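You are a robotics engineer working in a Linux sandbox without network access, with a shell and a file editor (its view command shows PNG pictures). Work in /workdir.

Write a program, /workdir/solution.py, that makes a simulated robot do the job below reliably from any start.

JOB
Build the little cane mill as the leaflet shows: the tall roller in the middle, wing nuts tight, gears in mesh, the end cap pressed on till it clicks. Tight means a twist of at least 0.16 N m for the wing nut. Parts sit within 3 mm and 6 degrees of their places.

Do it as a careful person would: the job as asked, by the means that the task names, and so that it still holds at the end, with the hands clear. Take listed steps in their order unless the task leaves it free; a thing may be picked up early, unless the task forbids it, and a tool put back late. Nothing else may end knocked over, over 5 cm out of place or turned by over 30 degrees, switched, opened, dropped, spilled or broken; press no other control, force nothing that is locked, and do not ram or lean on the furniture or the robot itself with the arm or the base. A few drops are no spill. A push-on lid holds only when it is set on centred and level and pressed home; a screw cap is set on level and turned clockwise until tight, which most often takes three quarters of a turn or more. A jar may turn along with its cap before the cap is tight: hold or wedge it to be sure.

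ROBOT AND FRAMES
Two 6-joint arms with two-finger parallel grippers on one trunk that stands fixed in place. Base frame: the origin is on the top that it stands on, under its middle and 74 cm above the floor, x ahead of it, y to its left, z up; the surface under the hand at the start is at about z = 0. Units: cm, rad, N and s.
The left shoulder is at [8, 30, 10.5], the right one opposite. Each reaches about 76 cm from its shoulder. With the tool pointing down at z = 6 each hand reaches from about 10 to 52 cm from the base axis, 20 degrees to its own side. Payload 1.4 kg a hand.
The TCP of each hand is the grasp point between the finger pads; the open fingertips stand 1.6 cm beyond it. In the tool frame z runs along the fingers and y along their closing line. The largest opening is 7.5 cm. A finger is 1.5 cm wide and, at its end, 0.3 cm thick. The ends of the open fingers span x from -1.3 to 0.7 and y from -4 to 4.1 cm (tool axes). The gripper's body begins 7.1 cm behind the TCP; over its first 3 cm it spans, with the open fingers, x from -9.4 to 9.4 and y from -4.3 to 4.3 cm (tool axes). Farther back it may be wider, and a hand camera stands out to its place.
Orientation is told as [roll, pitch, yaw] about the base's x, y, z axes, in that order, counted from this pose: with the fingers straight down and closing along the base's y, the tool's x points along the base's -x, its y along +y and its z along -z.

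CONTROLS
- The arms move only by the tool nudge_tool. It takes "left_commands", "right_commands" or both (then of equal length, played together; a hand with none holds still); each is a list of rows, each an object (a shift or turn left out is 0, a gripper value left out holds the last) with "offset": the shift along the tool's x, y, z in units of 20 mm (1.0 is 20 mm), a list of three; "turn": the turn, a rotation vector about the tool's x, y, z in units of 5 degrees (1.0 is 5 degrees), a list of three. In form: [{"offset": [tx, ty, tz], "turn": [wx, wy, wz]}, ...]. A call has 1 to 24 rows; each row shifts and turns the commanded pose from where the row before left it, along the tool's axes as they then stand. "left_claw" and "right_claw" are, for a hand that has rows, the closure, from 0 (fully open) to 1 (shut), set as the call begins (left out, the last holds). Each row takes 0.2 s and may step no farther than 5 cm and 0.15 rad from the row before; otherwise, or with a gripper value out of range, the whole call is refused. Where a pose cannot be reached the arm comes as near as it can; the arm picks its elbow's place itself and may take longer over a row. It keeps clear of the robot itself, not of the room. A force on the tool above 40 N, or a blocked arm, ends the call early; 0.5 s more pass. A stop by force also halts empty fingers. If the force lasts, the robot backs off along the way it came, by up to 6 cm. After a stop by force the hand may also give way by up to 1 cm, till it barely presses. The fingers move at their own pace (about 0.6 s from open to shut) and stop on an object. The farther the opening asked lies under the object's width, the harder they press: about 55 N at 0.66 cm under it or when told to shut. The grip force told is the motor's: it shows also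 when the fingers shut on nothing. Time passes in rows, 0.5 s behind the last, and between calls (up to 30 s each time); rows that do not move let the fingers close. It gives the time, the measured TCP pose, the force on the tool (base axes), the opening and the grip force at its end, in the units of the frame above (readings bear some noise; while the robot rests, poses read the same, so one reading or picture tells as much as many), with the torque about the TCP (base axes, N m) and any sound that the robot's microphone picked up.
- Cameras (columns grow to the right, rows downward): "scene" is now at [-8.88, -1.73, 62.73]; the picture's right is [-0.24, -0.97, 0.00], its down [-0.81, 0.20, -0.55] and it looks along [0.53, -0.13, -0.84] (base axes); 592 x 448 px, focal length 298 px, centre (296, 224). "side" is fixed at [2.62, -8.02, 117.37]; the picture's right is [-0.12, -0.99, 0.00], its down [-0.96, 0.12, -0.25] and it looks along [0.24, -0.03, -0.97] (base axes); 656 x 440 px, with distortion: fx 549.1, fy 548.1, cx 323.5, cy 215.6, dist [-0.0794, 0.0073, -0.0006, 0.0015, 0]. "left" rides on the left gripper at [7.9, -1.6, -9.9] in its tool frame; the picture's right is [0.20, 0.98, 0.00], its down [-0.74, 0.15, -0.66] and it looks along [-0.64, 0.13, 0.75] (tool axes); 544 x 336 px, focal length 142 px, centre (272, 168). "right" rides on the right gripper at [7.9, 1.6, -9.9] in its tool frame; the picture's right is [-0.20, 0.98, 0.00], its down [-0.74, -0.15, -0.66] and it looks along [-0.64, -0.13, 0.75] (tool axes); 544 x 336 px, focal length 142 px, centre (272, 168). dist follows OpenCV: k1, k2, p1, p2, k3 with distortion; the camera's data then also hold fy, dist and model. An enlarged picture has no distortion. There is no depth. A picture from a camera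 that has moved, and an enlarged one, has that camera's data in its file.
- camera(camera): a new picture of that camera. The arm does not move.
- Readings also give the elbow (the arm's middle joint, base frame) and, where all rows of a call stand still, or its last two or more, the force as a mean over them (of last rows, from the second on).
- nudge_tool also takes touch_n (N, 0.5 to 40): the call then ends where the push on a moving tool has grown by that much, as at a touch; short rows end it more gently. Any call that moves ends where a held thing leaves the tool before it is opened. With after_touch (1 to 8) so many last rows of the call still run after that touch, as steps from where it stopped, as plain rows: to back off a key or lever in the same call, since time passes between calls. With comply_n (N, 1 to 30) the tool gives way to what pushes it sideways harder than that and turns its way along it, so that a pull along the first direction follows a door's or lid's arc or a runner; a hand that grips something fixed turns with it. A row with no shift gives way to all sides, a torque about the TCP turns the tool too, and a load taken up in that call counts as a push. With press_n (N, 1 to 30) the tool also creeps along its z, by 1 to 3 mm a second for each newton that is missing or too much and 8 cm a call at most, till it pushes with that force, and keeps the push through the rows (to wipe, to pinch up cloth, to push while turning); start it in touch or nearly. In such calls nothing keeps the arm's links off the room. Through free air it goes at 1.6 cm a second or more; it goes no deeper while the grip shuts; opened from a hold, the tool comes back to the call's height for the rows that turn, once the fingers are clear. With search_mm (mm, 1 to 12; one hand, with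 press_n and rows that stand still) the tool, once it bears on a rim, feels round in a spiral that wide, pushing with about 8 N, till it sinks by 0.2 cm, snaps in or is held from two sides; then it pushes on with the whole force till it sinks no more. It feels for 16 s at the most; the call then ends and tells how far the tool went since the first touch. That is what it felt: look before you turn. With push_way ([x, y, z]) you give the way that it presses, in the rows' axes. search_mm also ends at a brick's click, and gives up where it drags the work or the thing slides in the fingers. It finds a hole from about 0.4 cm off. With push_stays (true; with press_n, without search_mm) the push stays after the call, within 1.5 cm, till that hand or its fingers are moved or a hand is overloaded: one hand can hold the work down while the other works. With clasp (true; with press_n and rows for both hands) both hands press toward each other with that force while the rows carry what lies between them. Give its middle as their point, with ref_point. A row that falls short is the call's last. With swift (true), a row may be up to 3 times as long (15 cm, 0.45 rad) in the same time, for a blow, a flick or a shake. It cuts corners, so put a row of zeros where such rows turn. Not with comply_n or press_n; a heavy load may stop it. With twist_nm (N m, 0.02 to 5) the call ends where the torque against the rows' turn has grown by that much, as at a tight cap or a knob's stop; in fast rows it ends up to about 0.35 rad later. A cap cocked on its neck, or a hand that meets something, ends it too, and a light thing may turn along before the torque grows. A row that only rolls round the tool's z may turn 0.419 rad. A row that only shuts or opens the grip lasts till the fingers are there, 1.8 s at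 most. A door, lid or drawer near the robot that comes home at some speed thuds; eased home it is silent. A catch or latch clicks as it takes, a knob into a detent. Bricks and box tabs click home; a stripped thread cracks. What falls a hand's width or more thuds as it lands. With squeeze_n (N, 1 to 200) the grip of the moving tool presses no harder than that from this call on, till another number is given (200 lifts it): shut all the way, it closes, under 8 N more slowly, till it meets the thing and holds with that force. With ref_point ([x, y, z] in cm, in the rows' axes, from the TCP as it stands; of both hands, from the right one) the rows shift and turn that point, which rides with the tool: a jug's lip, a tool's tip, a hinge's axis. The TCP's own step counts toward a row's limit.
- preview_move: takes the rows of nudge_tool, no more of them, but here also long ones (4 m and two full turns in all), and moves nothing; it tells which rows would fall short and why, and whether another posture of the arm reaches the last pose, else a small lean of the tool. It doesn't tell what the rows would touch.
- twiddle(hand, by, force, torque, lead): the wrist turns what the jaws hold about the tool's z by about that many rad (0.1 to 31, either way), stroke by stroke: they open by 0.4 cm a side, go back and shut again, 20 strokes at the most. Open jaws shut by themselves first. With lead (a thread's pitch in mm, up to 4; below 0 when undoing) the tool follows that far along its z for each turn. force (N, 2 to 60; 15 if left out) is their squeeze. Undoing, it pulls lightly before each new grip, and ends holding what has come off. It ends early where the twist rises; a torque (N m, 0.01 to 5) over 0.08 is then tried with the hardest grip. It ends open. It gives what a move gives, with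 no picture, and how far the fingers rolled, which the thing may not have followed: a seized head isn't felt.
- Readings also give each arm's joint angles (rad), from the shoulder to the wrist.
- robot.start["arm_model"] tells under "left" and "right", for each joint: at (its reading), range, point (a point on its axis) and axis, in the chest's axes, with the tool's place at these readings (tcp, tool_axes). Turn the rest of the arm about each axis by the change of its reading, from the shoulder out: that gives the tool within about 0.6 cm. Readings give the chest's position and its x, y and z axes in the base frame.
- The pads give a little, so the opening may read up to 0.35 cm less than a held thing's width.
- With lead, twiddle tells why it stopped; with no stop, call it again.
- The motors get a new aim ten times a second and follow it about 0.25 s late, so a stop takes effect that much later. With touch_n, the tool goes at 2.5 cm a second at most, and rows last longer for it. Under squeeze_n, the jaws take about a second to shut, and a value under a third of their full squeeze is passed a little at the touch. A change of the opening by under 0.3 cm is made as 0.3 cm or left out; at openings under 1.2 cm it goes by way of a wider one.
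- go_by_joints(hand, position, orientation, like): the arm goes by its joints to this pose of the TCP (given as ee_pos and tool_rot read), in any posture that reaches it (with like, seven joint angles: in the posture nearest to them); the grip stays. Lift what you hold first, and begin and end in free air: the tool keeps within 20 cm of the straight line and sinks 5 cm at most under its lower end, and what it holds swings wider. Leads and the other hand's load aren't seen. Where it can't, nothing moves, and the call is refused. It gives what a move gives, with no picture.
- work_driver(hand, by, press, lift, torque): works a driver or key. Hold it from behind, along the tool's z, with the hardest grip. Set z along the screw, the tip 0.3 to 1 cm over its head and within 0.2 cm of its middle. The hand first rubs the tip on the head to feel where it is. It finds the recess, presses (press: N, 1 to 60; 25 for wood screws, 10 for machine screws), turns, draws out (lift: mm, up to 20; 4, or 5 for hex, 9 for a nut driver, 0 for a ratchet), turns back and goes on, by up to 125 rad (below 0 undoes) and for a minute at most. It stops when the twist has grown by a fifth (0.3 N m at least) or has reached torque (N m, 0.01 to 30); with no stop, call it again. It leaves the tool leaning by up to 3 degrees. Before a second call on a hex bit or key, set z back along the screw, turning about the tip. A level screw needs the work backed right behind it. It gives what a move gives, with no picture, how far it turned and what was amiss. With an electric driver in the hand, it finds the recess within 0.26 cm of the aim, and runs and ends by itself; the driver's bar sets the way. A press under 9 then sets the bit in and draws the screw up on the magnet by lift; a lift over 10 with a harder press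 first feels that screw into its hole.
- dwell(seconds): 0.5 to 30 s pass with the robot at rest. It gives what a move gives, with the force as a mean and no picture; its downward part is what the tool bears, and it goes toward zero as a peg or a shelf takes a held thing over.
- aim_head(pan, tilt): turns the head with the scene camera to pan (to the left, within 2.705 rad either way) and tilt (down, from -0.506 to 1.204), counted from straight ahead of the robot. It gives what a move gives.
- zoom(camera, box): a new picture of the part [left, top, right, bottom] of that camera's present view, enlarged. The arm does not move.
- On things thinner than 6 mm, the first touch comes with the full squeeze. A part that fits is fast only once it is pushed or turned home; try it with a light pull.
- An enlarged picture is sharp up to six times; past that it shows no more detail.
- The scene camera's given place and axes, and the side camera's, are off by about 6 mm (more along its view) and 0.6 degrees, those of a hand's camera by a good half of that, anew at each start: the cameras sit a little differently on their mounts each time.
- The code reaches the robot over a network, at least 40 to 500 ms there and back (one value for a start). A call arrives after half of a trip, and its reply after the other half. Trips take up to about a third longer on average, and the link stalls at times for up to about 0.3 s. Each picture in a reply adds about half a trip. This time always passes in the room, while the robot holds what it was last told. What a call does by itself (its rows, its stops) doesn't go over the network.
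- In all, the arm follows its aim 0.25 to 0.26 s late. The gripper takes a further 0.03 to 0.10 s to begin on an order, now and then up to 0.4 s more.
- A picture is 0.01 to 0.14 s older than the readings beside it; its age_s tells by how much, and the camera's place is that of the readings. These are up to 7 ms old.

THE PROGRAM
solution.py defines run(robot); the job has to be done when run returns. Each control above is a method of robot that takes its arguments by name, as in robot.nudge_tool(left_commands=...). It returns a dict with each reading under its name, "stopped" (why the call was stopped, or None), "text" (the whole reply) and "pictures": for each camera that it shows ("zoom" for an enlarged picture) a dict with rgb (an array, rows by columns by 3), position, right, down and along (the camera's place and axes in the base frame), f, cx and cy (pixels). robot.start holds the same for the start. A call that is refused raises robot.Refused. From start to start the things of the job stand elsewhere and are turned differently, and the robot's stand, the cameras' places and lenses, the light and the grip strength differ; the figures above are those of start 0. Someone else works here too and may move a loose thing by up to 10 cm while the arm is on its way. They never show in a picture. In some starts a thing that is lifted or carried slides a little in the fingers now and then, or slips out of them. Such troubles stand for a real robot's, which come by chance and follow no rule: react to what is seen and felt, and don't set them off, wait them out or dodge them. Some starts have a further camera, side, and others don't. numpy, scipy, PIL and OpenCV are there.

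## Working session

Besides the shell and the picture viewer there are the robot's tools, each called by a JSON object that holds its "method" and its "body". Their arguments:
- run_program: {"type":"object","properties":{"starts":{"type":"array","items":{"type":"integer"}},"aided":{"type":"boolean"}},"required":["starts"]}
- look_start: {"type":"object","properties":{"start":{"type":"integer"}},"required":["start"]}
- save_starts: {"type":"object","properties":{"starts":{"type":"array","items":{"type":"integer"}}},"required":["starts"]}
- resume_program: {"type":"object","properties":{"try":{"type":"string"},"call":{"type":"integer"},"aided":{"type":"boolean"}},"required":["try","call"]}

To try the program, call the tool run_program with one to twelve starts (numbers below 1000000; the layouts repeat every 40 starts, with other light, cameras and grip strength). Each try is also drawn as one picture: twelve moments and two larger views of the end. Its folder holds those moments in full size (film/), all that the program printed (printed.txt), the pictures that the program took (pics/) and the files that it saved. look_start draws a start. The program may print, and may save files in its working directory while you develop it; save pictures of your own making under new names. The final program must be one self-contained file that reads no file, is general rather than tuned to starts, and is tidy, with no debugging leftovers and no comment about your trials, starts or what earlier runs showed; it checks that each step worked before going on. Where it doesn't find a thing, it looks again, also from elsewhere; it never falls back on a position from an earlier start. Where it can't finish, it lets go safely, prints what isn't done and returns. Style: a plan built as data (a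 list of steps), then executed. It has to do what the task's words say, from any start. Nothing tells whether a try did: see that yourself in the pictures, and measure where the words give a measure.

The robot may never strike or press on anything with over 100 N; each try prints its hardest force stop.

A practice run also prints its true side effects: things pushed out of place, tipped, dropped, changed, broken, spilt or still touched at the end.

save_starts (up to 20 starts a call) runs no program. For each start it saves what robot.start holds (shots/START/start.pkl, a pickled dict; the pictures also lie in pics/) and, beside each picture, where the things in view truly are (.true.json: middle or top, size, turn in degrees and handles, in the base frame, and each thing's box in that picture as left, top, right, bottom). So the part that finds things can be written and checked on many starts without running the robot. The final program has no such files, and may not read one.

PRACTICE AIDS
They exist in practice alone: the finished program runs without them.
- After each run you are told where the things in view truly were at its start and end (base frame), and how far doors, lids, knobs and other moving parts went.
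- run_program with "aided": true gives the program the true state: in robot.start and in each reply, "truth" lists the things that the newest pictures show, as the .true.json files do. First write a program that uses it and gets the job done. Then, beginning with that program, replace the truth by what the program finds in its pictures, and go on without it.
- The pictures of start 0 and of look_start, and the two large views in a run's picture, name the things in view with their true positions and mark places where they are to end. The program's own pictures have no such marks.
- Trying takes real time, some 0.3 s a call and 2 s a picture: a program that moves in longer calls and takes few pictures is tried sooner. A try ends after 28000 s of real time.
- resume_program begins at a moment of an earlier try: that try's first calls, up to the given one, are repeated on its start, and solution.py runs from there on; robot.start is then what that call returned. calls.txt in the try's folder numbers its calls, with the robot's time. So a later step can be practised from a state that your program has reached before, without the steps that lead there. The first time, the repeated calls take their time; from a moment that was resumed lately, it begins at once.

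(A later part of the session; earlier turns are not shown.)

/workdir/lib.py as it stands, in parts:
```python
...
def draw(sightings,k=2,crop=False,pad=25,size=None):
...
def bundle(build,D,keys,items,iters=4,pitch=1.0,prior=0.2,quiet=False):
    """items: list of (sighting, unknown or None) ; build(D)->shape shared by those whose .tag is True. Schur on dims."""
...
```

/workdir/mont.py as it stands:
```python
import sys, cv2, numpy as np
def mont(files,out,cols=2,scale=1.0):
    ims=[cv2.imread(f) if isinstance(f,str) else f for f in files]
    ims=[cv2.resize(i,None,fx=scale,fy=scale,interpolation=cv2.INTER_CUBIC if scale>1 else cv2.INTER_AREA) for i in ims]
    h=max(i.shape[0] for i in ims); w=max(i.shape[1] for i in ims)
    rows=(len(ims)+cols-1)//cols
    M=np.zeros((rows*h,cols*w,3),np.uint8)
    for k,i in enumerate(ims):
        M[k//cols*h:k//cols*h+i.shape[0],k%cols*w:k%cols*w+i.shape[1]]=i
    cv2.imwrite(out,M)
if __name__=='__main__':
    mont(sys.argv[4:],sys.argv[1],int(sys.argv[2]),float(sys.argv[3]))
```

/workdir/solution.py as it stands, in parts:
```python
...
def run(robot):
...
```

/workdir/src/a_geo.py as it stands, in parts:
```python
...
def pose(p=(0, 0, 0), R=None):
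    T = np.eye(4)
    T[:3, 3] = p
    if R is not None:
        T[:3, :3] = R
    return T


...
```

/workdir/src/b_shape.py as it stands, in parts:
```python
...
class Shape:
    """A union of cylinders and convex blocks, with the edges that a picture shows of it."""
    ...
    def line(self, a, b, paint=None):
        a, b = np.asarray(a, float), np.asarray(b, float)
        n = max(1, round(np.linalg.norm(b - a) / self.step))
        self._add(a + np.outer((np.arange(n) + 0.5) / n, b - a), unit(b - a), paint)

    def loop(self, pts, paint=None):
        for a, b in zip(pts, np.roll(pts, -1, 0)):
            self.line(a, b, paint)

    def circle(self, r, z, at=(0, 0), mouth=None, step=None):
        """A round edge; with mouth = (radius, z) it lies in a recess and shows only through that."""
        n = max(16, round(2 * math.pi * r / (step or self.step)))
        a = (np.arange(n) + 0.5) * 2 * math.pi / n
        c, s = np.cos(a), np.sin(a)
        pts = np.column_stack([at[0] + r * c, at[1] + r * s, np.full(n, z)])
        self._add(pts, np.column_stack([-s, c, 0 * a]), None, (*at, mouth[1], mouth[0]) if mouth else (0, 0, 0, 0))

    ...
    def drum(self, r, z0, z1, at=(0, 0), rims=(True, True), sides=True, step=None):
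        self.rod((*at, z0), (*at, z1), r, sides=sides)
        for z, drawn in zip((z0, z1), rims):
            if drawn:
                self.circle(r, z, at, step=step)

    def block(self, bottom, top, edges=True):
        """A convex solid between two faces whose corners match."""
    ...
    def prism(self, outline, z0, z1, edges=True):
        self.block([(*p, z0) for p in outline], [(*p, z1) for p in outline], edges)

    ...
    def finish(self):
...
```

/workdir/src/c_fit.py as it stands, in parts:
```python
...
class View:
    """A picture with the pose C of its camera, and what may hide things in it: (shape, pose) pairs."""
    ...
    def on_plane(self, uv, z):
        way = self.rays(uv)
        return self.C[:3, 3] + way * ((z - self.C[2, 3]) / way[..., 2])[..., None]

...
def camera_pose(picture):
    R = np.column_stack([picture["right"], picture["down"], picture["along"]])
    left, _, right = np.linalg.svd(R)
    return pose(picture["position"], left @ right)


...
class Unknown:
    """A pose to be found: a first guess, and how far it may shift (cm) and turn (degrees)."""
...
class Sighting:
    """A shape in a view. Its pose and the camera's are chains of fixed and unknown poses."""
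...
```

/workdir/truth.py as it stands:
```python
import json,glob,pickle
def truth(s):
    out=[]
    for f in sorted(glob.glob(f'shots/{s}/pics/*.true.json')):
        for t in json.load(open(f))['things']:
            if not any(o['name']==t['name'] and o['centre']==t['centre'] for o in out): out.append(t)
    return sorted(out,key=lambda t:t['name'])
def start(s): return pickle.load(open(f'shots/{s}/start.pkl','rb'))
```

View /workdir/tmp/a.png

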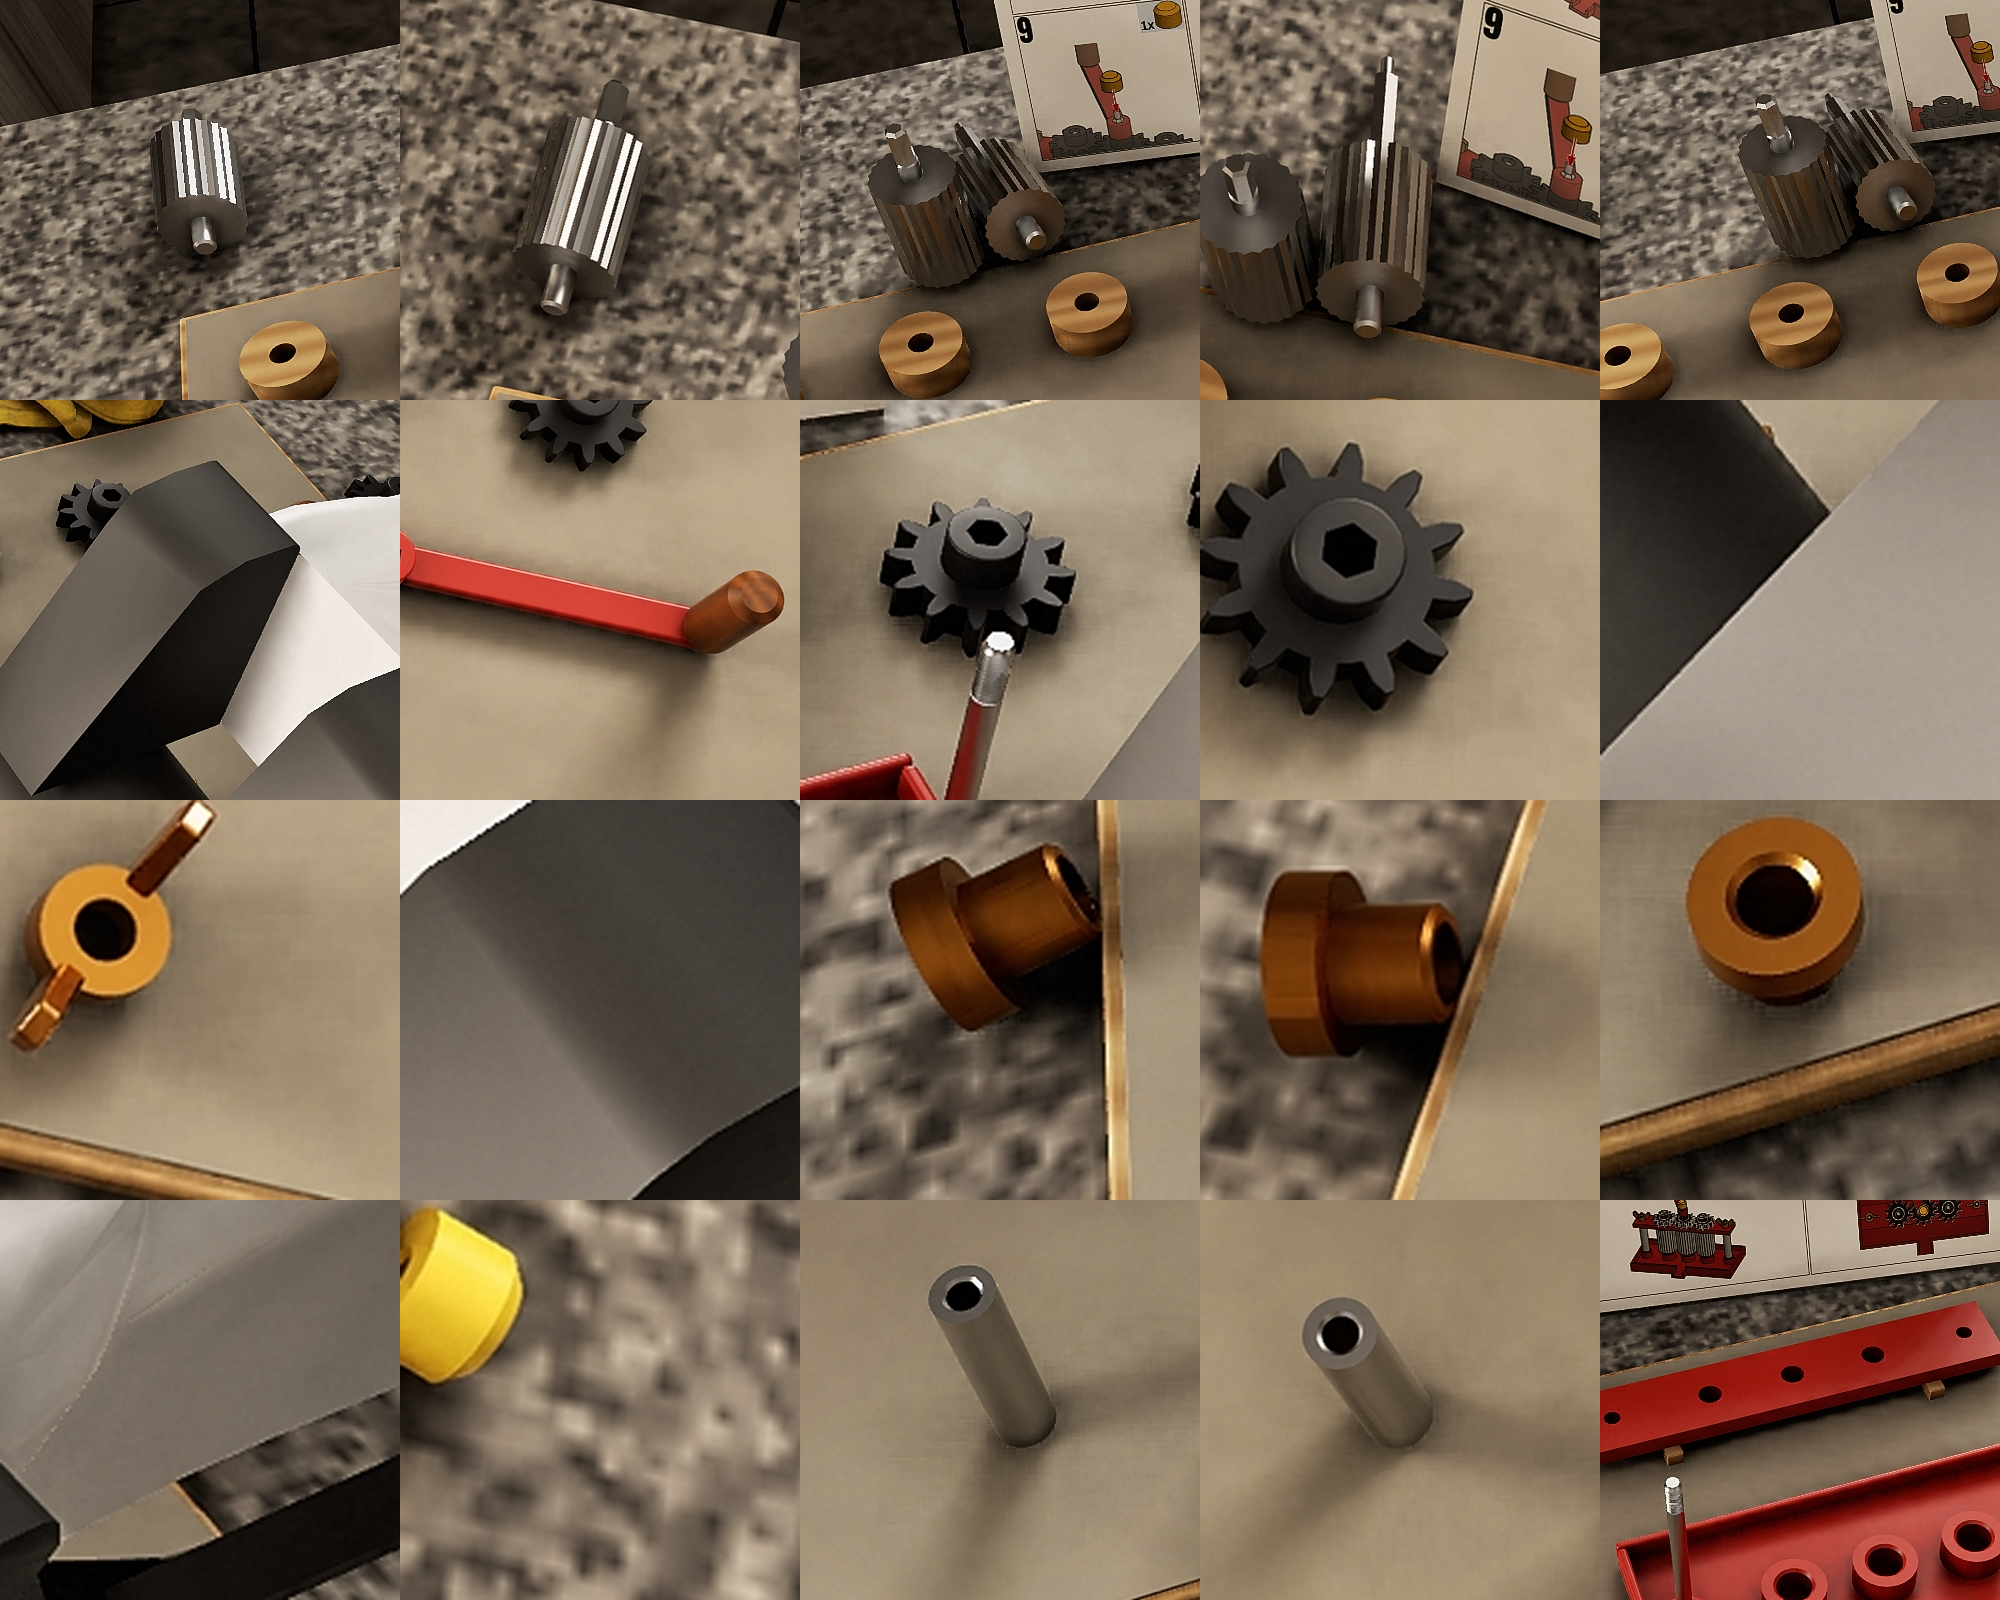

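```bash
cd /workdir; cat > tmp/p1.py <<'E'
exec(open('lib.py').read())
L=pickle.load(open('runs/008_start38/data.pkl','rb'))
def ring(r,n,a0=0): a=a0+np.arange(n)*2*math.pi/n; return np.column_stack([r*np.cos(a),r*np.sin(a)])
def bush(D):
    s=Shape(.08,COLOURED); s.drum(D['sr'],D['sc'],D['fz'],rims=(False,True)); s.circle(D['sr'],D['sc']); s.circle(D['sr']-D['sc'],0); s.circle(D['bore'],0); s.drum(1.4,D['fz'],D['h'])
    s.rod((0,0,0),(0,0,.2),D['sr']-D['sc'],sides=False)
    s.circle(D['ch'],D['h']); s.circle(D['bore'],D['h']-D['cd'],mouth=(D['ch'],D['h'])); return s.finish()
def cap(D):
    s=Shape(.08,COLOURED); s.drum(1.1,0,D['z1']); s.circle(D['r2'],D['h']); s.rod((0,0,1),(0,0,D['h']),D['r2'],sides=False); s.circle(D['ch'],0); return s.finish()
def spacer(D):
    s=Shape(.08); s.drum(.9,0,D['h']); s.circle(D['ch'],D['h']); s.circle(D['bore'],D['h']-D['cd'],mouth=(D['ch'],D['h'])); return s.finish()
def nut(D):
    s=Shape(.06,COLOURED); s.drum(.9,0,D['hz']); s.circle(D['bore'],D['hz'])
    P=[(D['x0'],D['z0']),(D['x1'],D['z1']),(D['x2'],D['z2']),(D['x3'],D['z3']),(D['x4'],D['z4']),(D['x5'],D['z5'])]
    for k in(1,-1): s.block([(k*x,-D['t'],z) for x,z in P],[(k*x,D['t'],z) for x,z in P])
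    return s.finish()
def gear(D):
    s=Shape(.08); s.drum(D['hub'],D['t'],D['h']-D['c'],rims=(False,False)); s.circle(D['hub']-D['c'],D['h']);s.rod((0,0,2),(0,0,D['h']),D['hub']-D['c'],sides=False); s.rod((0,0,0),(0,0,D['t']),D['root'],sides=False)
    s.loop([(*p,D['h']) for p in ring(D['hex'],6,D['ph'])])
    for k in range(12):
        R=rot(Z*k*30*DEG); o=[(D['root']-.05,-D['w0']),(D['mid'],-D['w1']),(2.85,-D['w2']),(2.85,D['w2']),(D['mid'],D['w1']),(D['root']-.05,D['w0'])]
        lo,hi=[np.array([(*p,z) for p in o])@R.T for z in(0,D['t'])]; s.block(lo,hi,False)
        for i in range(5): s.line(hi[i],hi[i+1]); s.line(lo[i],lo[i+1])
        for i in(2,3): s.line(lo[i],hi[i])
        s.line(hi[5],rot(Z*30*DEG)@hi[0])
    return s.finish()
def crank(D):
    s=Shape(.12,COLOURED); s.drum(D['br'],0,D['bh']); s.loop([(*p,D['bh']) for p in ring(D['hex'],6,D['ph'])])
    s.box(.9,D['len'],-D['w'],D['w'],D['a0'],D['a1']); s.drum(D['hr'],D['a1'],D['h1'],(D['hx'],0)); s.circle(D['hr2'],D['h'],(D['hx'],0)); s.rod((D['hx'],0,5),(D['hx'],0,D['h']),D['hr2'],sides=False); return s.finish()
def roller(D):
    s=Shape(.12); s.drum(D['pr'],D['pc'],D['b0'],rims=(True,True)); s.circle(D['pr']-D['pc'],0); s.rod((0,0,0),(0,0,.3),D['pr']-D['pc'],sides=False); s.drum(D['R'],D['b0'],D['b1']); s.drum(D['jr'],D['b1'],D['j1'])
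    s.prism(ring(D['hex'],6),D['j1'],D['top']-D['tc'],False)
    for p in ring(D['hex'],6): s.line((*p,D['j1']),(*p,D['top']-D['tc']))
    s.loop([(*p,D['top']) for p in ring(D['hex2'],6)]); s.prism(ring(D['hex2'],6),D['j1'],D['top'],False)
    if 'tip' in D: s.drum(D['tr'],D['top'],D['tip'])
    return s.finish()
DD=dict(bush=dict(sr=.9,sc=.1,fz=1.5,h=2.3,bore=.53,ch=.68,cd=.15),cap=dict(z1=1.2,r2=.85,h=1.5,ch=.38),spacer=dict(h=7.5,ch=.6,bore=.47,cd=.13),
 nut=dict(hz=1.2,bore=.42,t=.17,x0=.6,z0=.4,x1=1.6,z1=.7,x2=2.1,z2=1.4,x3=1.95,z3=2.1,x4=1.3,z4=2.05,x5=.6,z5=1.2),
 gear=dict(hub=1.15,t=1.0,h=2.4,c=.1,root=2.0,hex=.56,ph=0,mid=2.5,w0=.29,w1=.22,w2=.08),
 crank=dict(br=1.25,bh=1.4,hex=.56,ph=0,len=14.2,w=.85,a0=0.,a1=.8,hr=1.05,h1=6.7,hx=13.3,hr2=.75,h=7.0),
 roller=dict(pr=.5,pc=.1,b0=2.0,b1=8.3,R=2.3,jr=.5,j1=9.7,hex=.5,hex2=.42,top=11.8,tc=.1),king=dict(pr=.5,pc=.1,b0=2.0,b1=8.3,R=2.3,jr=.5,j1=9.7,hex=.5,hex2=.42,top=14.1,tc=.1,tr=.25,tip=15.1))
king=roller
def V(i): return View(L[i]['pic'],camera_pose(L[i]['pic']))
def init(i,sh,uv,cz,tilts,azs,yaws,c=None):
    v=V(i); P=v.on_plane(uv,cz); best=None; c=np.array([0,0,sh.centre[2]]) if c is None else c
    for t in tilts:
      for a in azs:
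        for y in yaws:
          R=rot(Z*a*DEG)@rot(Y*t*DEG)@rot(Z*y*DEG); T=pose(P-R@c,R); u=Unknown(T,.35,(4,4,12),about=P); s=Sighting(v,sh,[u]); f=Fit([s],[u]).run((1,.5,.2,0))
          if best is None or f.score*sum(f.counts)**.5>best[0]: best=(f.score*sum(f.counts)**.5,s,u,f.score)
    _,s,u,sc=best; u2=Unknown(u.T,.5,5); s=Sighting(v,sh,[u2],most=1500); print(i,'%.2f'%sc,end='; '); return [s],[u2]
def job(n,specs,keys=None,it=8):
    D=DD[n]; b=globals()[n]; sh=b(D); items=[init(i,sh,*a) for i,*a in specs]; print()
    bundle(b,D,keys or list(D),items,it,quiet=True); return [draw(S,2.5,True,15,480) for S,U in items]
A=range(0,360,30)
def at(i,x,y,k): h,w=L[i]['pic']['rgb'].shape[:2]; return (w/2+(x-200)*k/400,h/2+(y-200)*k/400)
def m(x,y): return (x/.9,y/.9)
if __name__=='__main__':
    im=job('bush',[(47,m(212,160),2.3,[0],[0],[0]),(49,m(272,200),1.15,[0],[0],[0]),(41,m(272,158),1.4,[88],A,[0]),(39,m(238,168),1.4,[88],A,[0]),(60,at(60,190,130,140),1.4,[88],A,[0]),(61,at(61,150,160,140),1.4,[88],A,[0]),(66,at(66,175,125,140),2.3,[0],[0],[0])])
    im+=job('cap',[(35,m(203,160),1.1,[90],A,[0]),(37,m(240,198),1.1,[90],A,[0])])
    im+=job('spacer',[(57,m(712-490+490-0,145),5,[0],[0],[0])][:0]+[(78,at(78,195,160,250),4.95,[0],[0],[0]),(79,at(79,172,175,250),4.95,[0],[0],[0]),(57,m(220,138),4.95,[0],[0],[0])])
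    mont(im,'tmp/a.png',4,1)
E
python tmp/p1.py
```

```text
47 0.55; 49 0.52; 41 0.50; 39 0.52; 60 0.45; 61 0.46; 66 0.54; 
0.595 sr=0.898 sc=0.116 fz=1.529 h=2.339 bore=0.644 ch=0.775 cd=0.181
sd sr:0.003 sc:0.005 fz:0.005 h:0.006 bore:0.003 ch:0.003 cd:0.005
35 0.56; 37 0.53; 
0.614 z1=1.211 r2=0.785 h=1.503 ch=0.433
sd z1:0.007 r2:0.014 h:0.011 ch:0.007
78 0.63; 79 0.53; 57 0.54; 
0.504 h=9.458 ch=0.461 bore=0.450 cd=-0.065
sd h:0.133 ch:0.007 bore:0.200 cd:0.200
```

View /workdir/tmp/a.png

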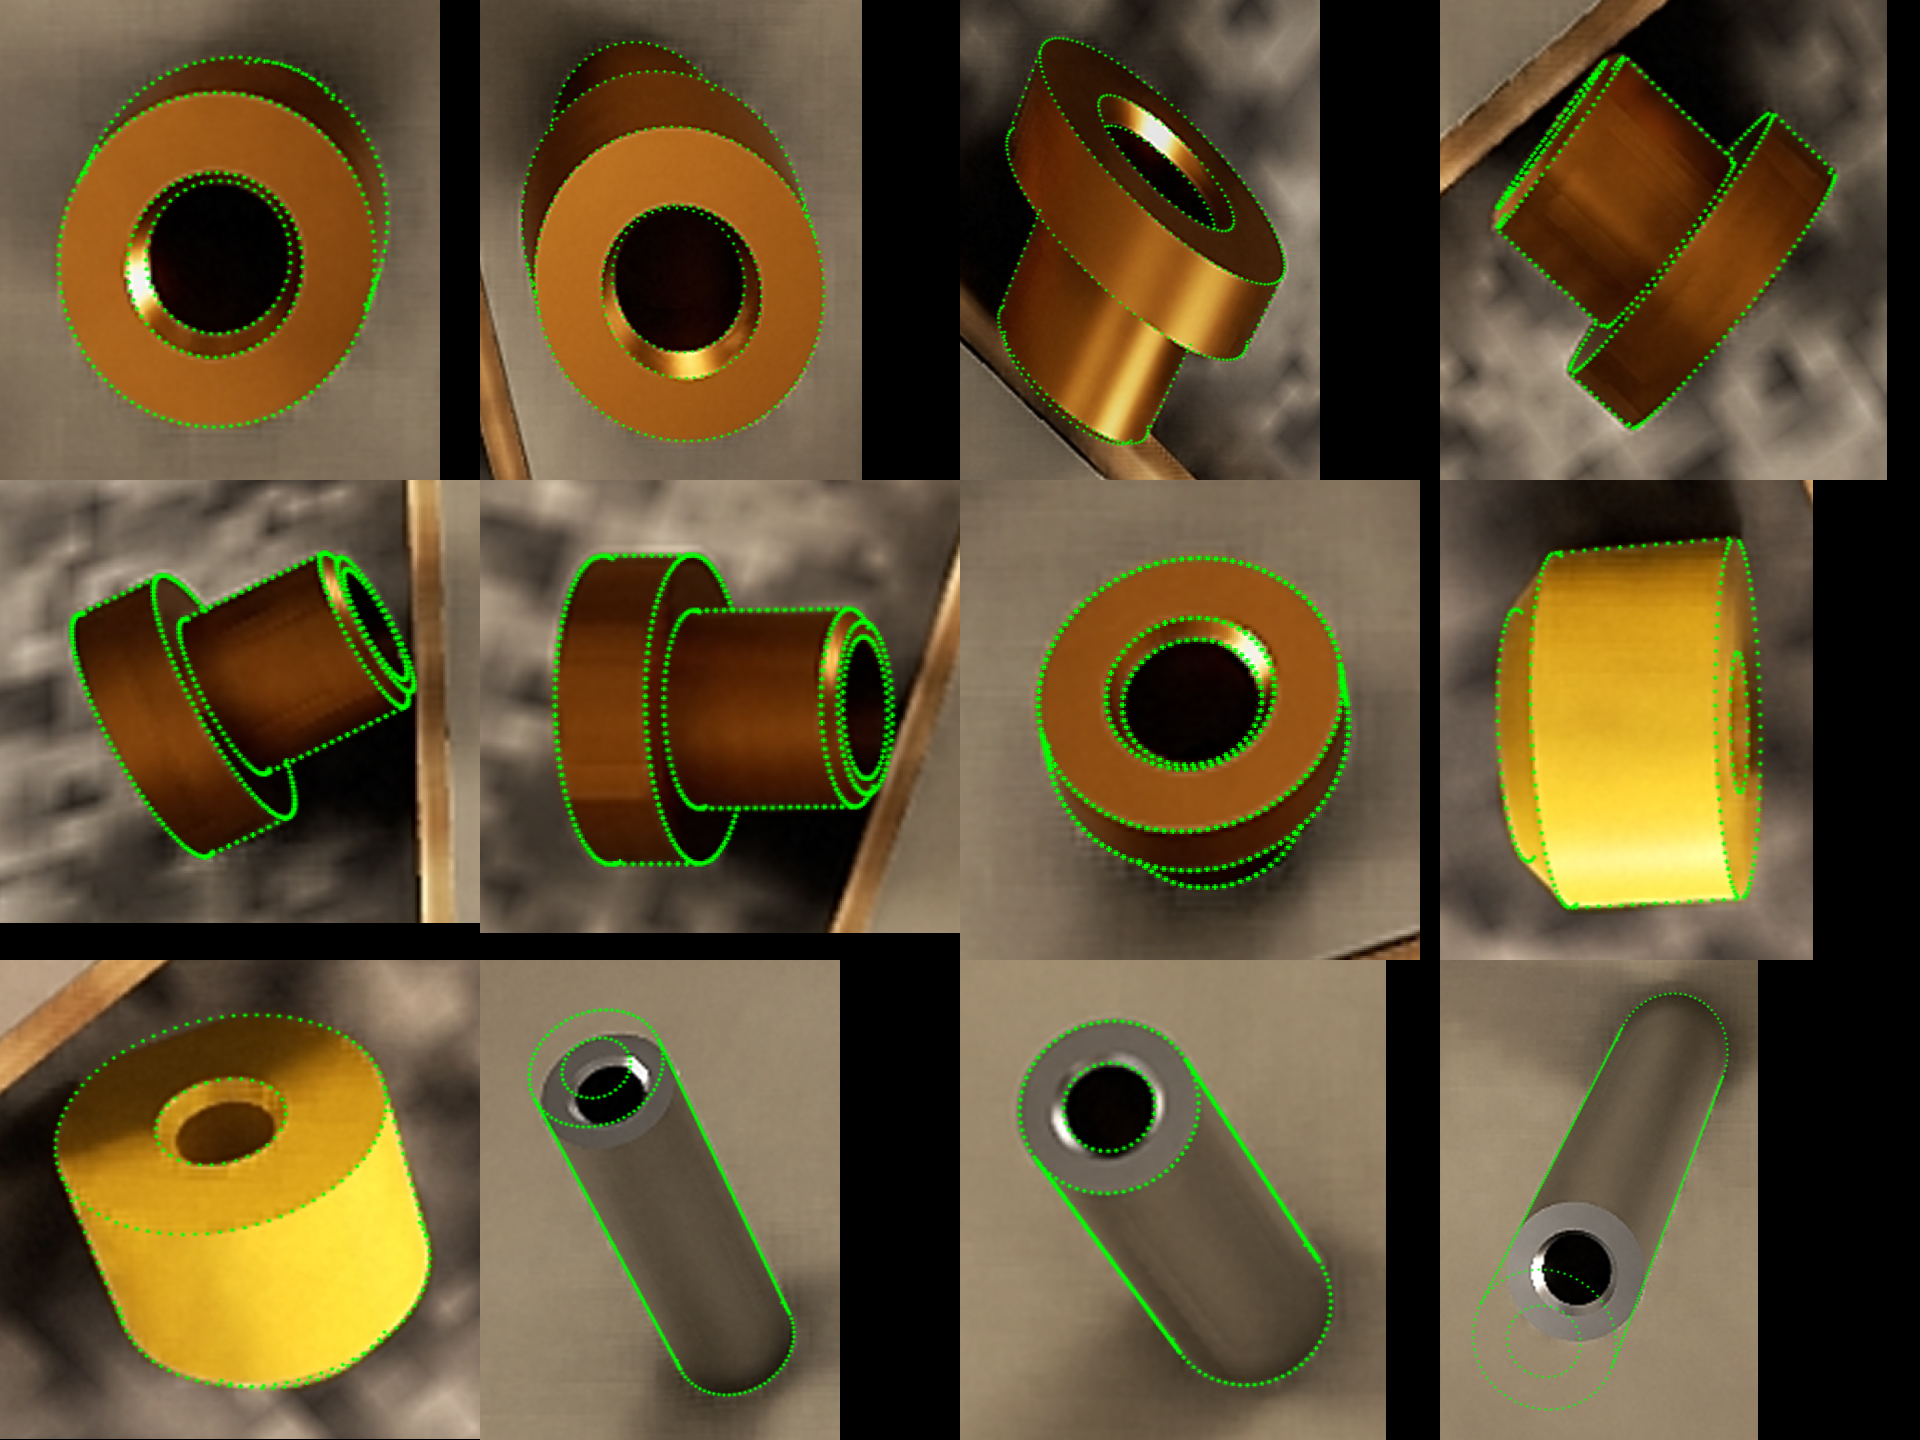

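```bash
cd /workdir; cat > tmp/p2.py <<'E'
__name__='x'; exec(open('tmp/p1.py').read())
Yw=range(0,180,15)
im=job('nut',[(31,m(226,150),1.05+1.2,[0],[0],Yw),(33,m(230,172),1.05+1.2,[0],[0],Yw),(87,at(87,110,120,140),2.25,[0],[0],Yw)],it=6)
im+=job('gear',[(23,m(232,150),2.4,[0],[0],range(0,60,10)),(25,m(228,160),2.4,[0],[0],range(0,60,10)),(64,at(64,182,158,200),2.4,[0],[0],range(0,60,10)),(65,at(65,135,168,200),2.4,[0],[0],range(0,60,10))],[k for k in DD['gear'] if k not in('h',)])
DD['crank']['hx']=13.3
im+=job('crank',[(27,m(388,145),2.6,[0],[0],range(0,360,15),np.array([0,0,1.4])),(85,at(85,360,198,400),8.2,[0],[0],range(0,360,15),np.array([13.3,0,7]))],[k for k in DD['crank'] if k not in('h',)])
for n in('roller','king'): DD[n].update(pr=.6,jr=.6,hex=.55,hex2=.48)
im+=job('roller',[(62,at(62,200,170,400),2.35,[90],range(0,360,15),[0,30],np.array([0,0,5])),(63,at(63,180,205,400),2.35,[90],range(0,360,15),[0,30],np.array([0,0,5])),(74,at(74,168,102,400),11.8,[0],[0],[0,15,30,45],np.array([0,0,11.8])),(43,m(250,148),2.35,[90],range(0,360,15),[0,30],np.array([0,0,5]))],[k for k in DD['roller'] if k not in('top',)])
im+=job('king',[(69,at(69,176,228,400),3,[101],range(0,360,15),[0,30],np.array([0,0,5])),(68,at(68,205,185,400),3,[101],range(0,360,15),[0,30],np.array([0,0,5]))],[k for k in DD['king'] if k not in('tip',)])
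mont(im,'tmp/a.png',4,1)
E
python tmp/p2.py
```

```text
31 0.48; 33 0.39; 87 0.50; 
0.575 hz=1.111 bore=0.427 t=0.173 x0=0.692 z0=0.104 x1=1.352 z1=0.397 x2=2.086 z2=1.202 x3=2.066 z3=1.917 x4=1.589 z4=2.097 x5=0.672 z5=1.063
sd hz:0.014 bore:0.003 t:0.002 x0:0.183 z0:0.089 x1:0.022 z1:0.023 x2:0.011 z2:0.025 x3:0.008 z3:0.022 x4:0.008 z4:0.023 x5:0.132 z5:0.150
23 0.41; 25 0.40; 64 0.45; 65 0.46; 
0.593 hub=1.185 t=1.187 c=0.040 root=2.095 hex=0.612 ph=-0.002 mid=2.505 w0=0.274 w1=0.235 w2=0.083
sd hub:0.003 t:0.003 c:0.004 root:0.003 hex:0.003 ph:0.017 mid:0.011 w0:0.003 w1:0.003 w2:0.002
27 0.37; 85 0.43; 
0.549 br=1.150 bh=1.619 hex=0.597 ph=0.475 len=13.768 w=0.744 a0=0.374 a1=1.121 hr=1.061 h1=6.368 hx=13.051 hr2=0.767
sd br:0.006 bh:0.021 hex:0.007 ph:0.036 len:0.055 w:0.004 a0:0.024 a1:0.020 hr:0.005 h1:0.027 hx:0.050 hr2:0.010
62 0.29; 63 0.34; 74 0.42; 43 0.38; 
0.405 pr=0.542 pc=0.057 b0=2.016 b1=8.506 R=2.316 jr=0.598 j1=9.503 hex=0.586 hex2=0.407 tc=0.100
sd pr:0.006 pc:0.012 b0:0.011 b1:0.014 R:0.005 jr:0.008 j1:0.023 hex:0.006 hex2:0.019 tc:0.200
69 0.45; 68 0.46; 
0.485 pr=0.505 pc=0.024 b0=2.008 b1=8.403 R=2.313 jr=0.901 j1=9.614 hex=0.582 hex2=0.285 top=14.241 tc=0.100 tr=0.159
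sd pr:0.006 pc:0.012 b0:0.014 b1:0.025 R:0.008 jr:0.141 j1:0.132 hex:0.005 hex2:0.200 top:0.200 tc:0.200 tr:0.014
```

View /workdir/tmp/a.png

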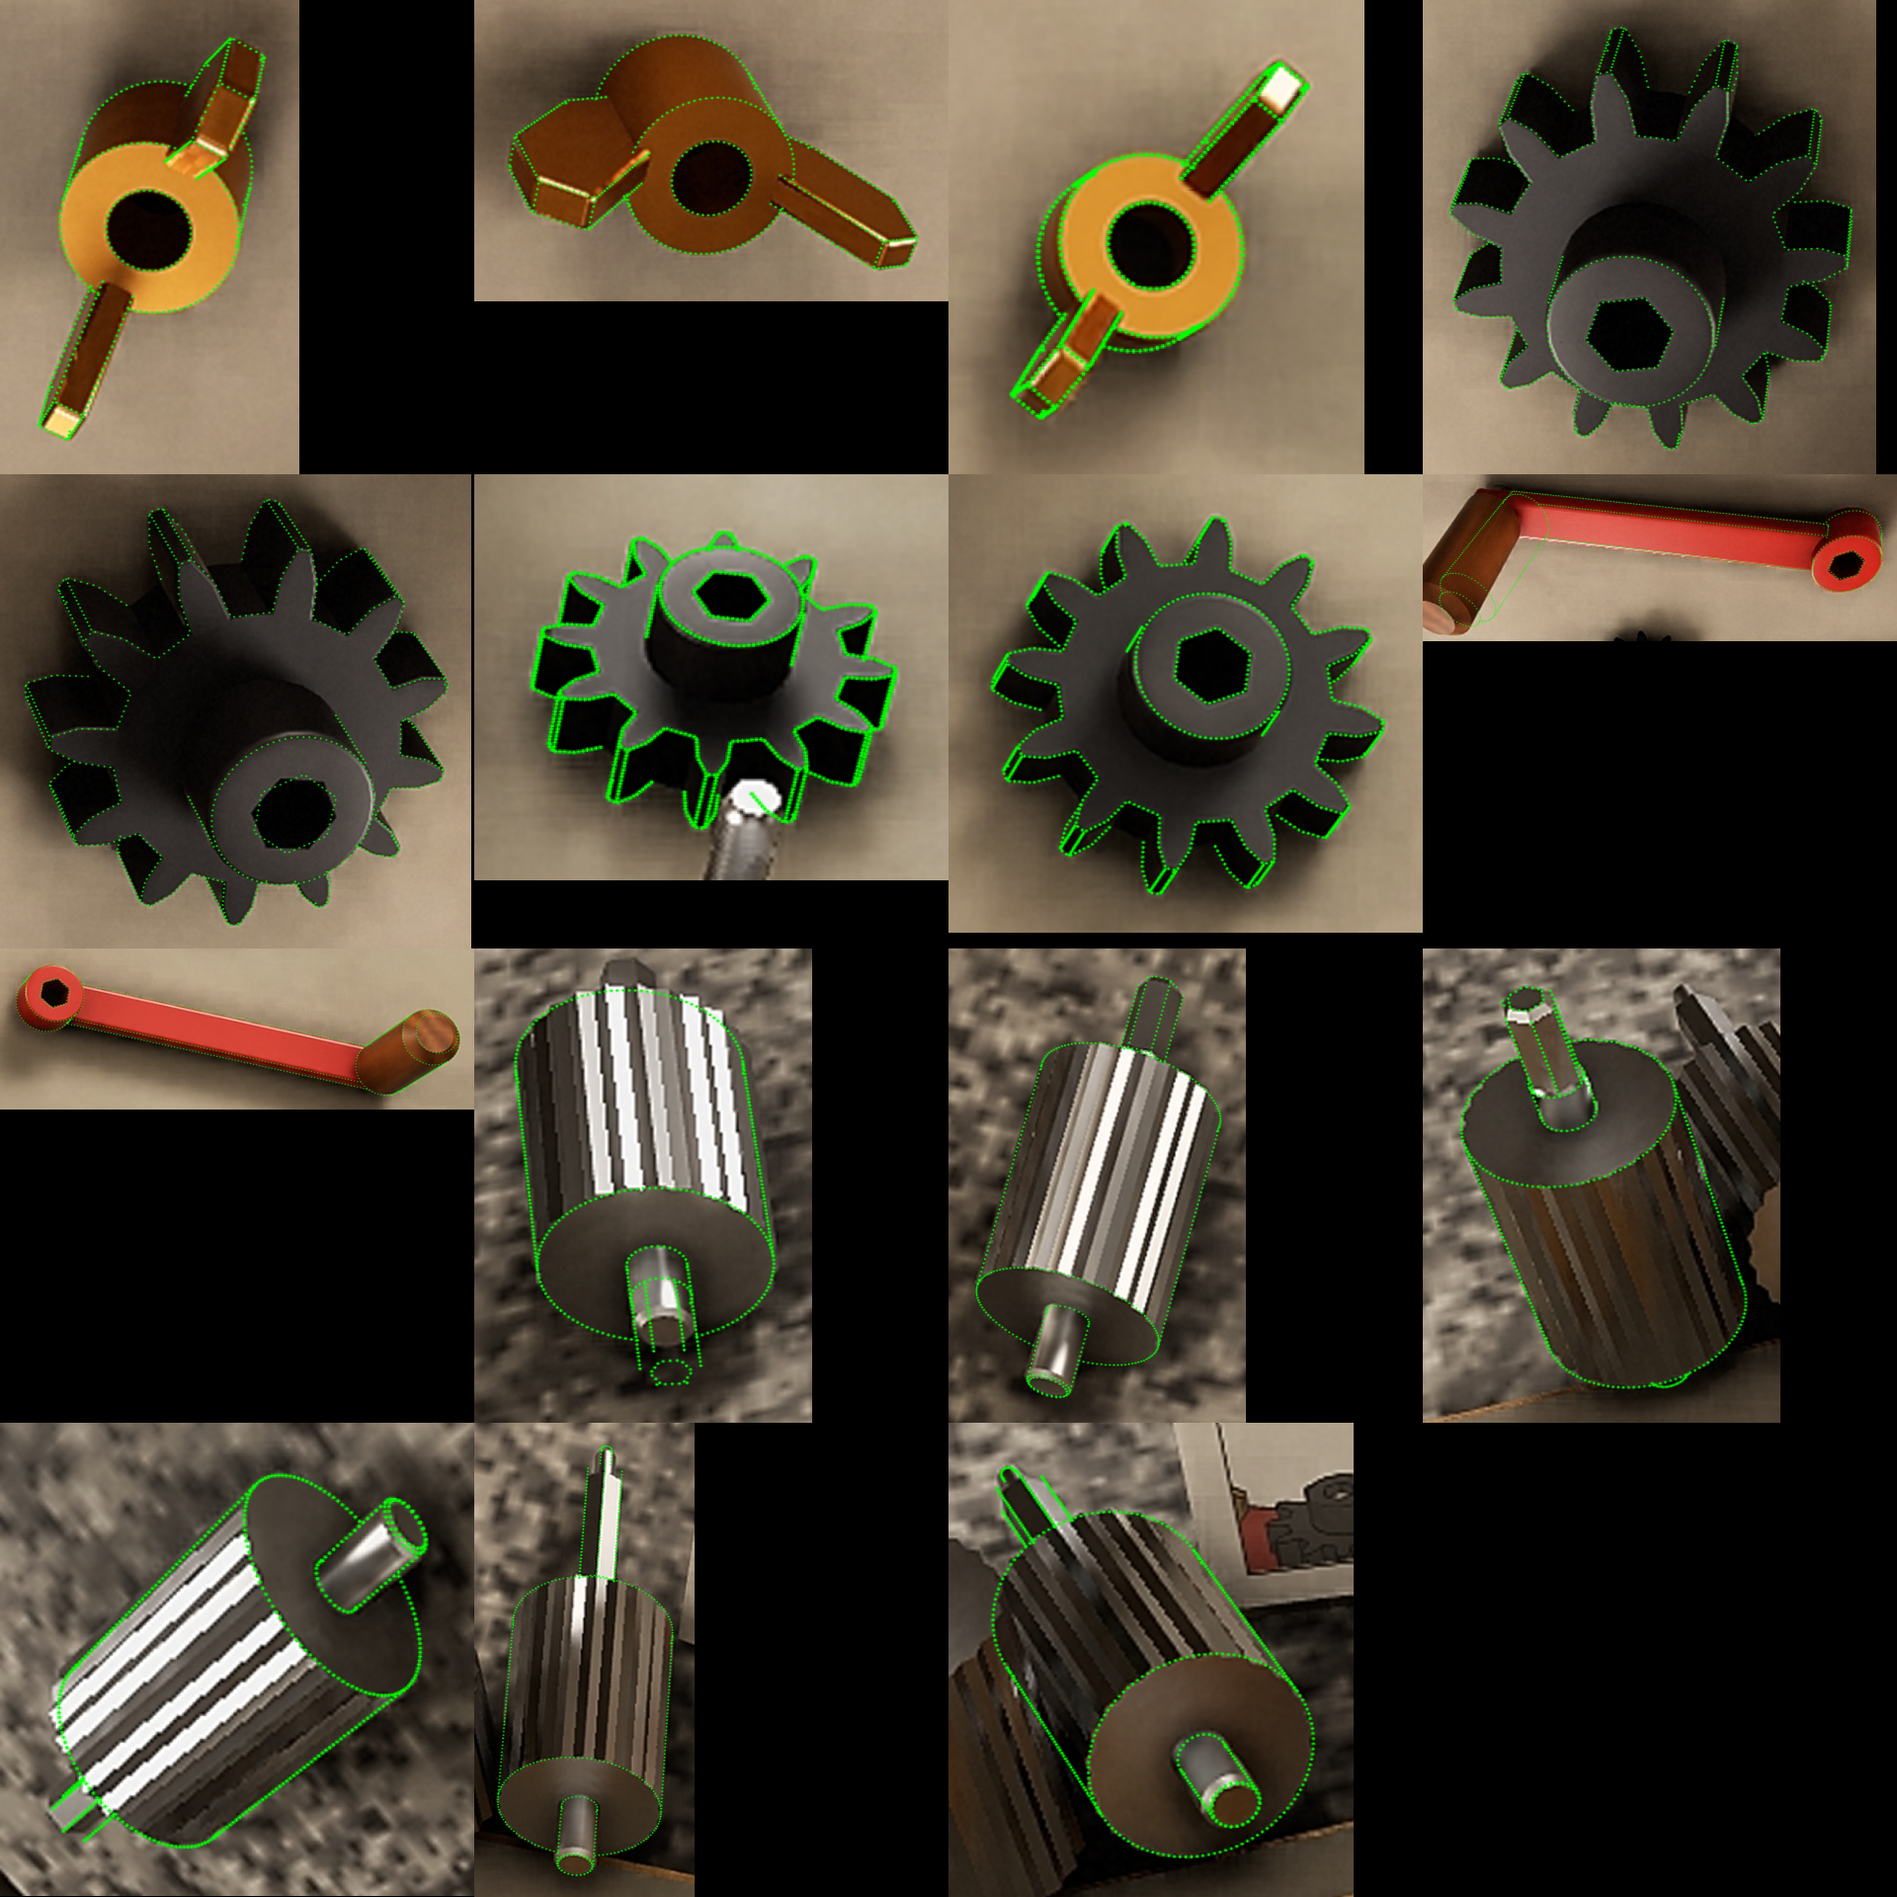

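```bash
cd /workdir; cat > tmp/v3.py <<'E'
exec(open('lib.py').read())
S=[3,6,13,19,26,34]
mont([start(s)['pictures'][c]['rgb'][...,::-1] for c in('side','scene') for s in S],'tmp/a.png',3,.95)
for s in range(0,40,3):
    st=start(s); print(s,np.round(st['left_ee_pos']),np.round(st['right_ee_pos']),st['head pan, tilt'],np.round(st['pictures']['scene']['position']),np.round(st['pictures']['side']['position']),round(st['pictures']['side']['f']),st['pictures']['side']['rgb'].shape,st['pictures']['scene']['rgb'].shape,st['pictures']['left']['rgb'].shape,round(st['pictures']['left']['f']),round(st['pictures']['right']['f']))
E
python tmp/v3.py
```

```text
0 [40. 30. 13.] [ 16. -54.  13.] [-0.237, 0.993] [-9. -2. 63.] [  3.  -8. 117.] 549 (440, 656, 3) (448, 592, 3) (336, 544, 3) 142 142
3 [40. 30. 13.] [ 40. -30.  13.] [-0.173, 1.0] [-9. -1. 63.] [ -5. -11. 147.] 554 (440, 656, 3) (448, 592, 3) (336, 544, 3) 142 142
6 [40. 30. 13.] [ 40. -30.  13.] [-0.367, 0.915] [-9. -3. 63.] [  0. -25. 111.] 533 (440, 656, 3) (448, 592, 3) (336, 544, 3) 142 142
9 [40. 30. 13.] [ 40. -30.  13.] [-0.068, 0.97] [-8. -1. 63.] [ -8.  -7. 110.] 554 (440, 656, 3) (448, 592, 3) (336, 544, 3) 142 142
12 [40. 30. 13.] [ 40. -30.  13.] [-0.028, 0.96] [-8. -0. 63.] [ 43. -20. 118.] 385 (440, 656, 3) (448, 592, 3) (336, 544, 3) 142 142
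15 [40. 30. 13.] [ 40. -30.  13.] [-0.278, 0.997] [-9. -2. 63.] [  9. -18. 119.] 540 (440, 656, 3) (448, 592, 3) (336, 544, 3) 142 142
18 [40. 30. 12.] [ 40. -30.  13.] [0.012, 0.857] [-8.  0. 64.] [  5. -22. 108.] 455 (440, 656, 3) (448, 592, 3) (336, 544, 3) 142 142
21 [40. 30. 12.] [ 40. -30.  13.] [-0.272, 0.822] [-8. -2. 64.] [  9. -40. 112.] 423 (440, 656, 3) (448, 592, 3) (336, 544, 3) 142 142
24 [40. 30. 12.] [ 25. -49.  13.] [-0.124, 0.833] [-8. -1. 64.] [ 32.  -6. 148.] 492 (440, 656, 3) (448, 592, 3) (336, 544, 3) 142 142
27 [40. 30. 12.] [ 25. -49.  13.] [-0.232, 0.829] [-8. -2. 64.] [  8.   7. 111.] 435 (440, 656, 3) (448, 592, 3) (336, 544, 3) 142 142
30 [40. 30. 13.] [ 23. -50.  13.] [-0.188, 0.826] [-8. -2. 64.] [ 47. -15. 114.] 415 (440, 656, 3) (448, 592, 3) (336, 544, 3) 142 142
33 [40. 30. 13.] [ 23. -50.  13.] [-0.218, 0.93] [-8. -2. 63.] [  3.  -5. 113.] 494 (440, 656, 3) (448, 592, 3) (336, 544, 3) 142 142
36 [40. 30. 12.] [ 40. -30.  13.] [-0.421, 0.942] [-9. -3. 63.] [ -6. -21. 146.] 554 (440, 656, 3) (448, 592, 3) (336, 544, 3) 142 142
39 [40. 30. 13.] [ 40. -30.  13.] [-0.367, 0.915] [-9. -3. 63.] [  5. -22. 117.] 508 (440, 656, 3) (448, 592, 3) (336, 544, 3) 142 142
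```

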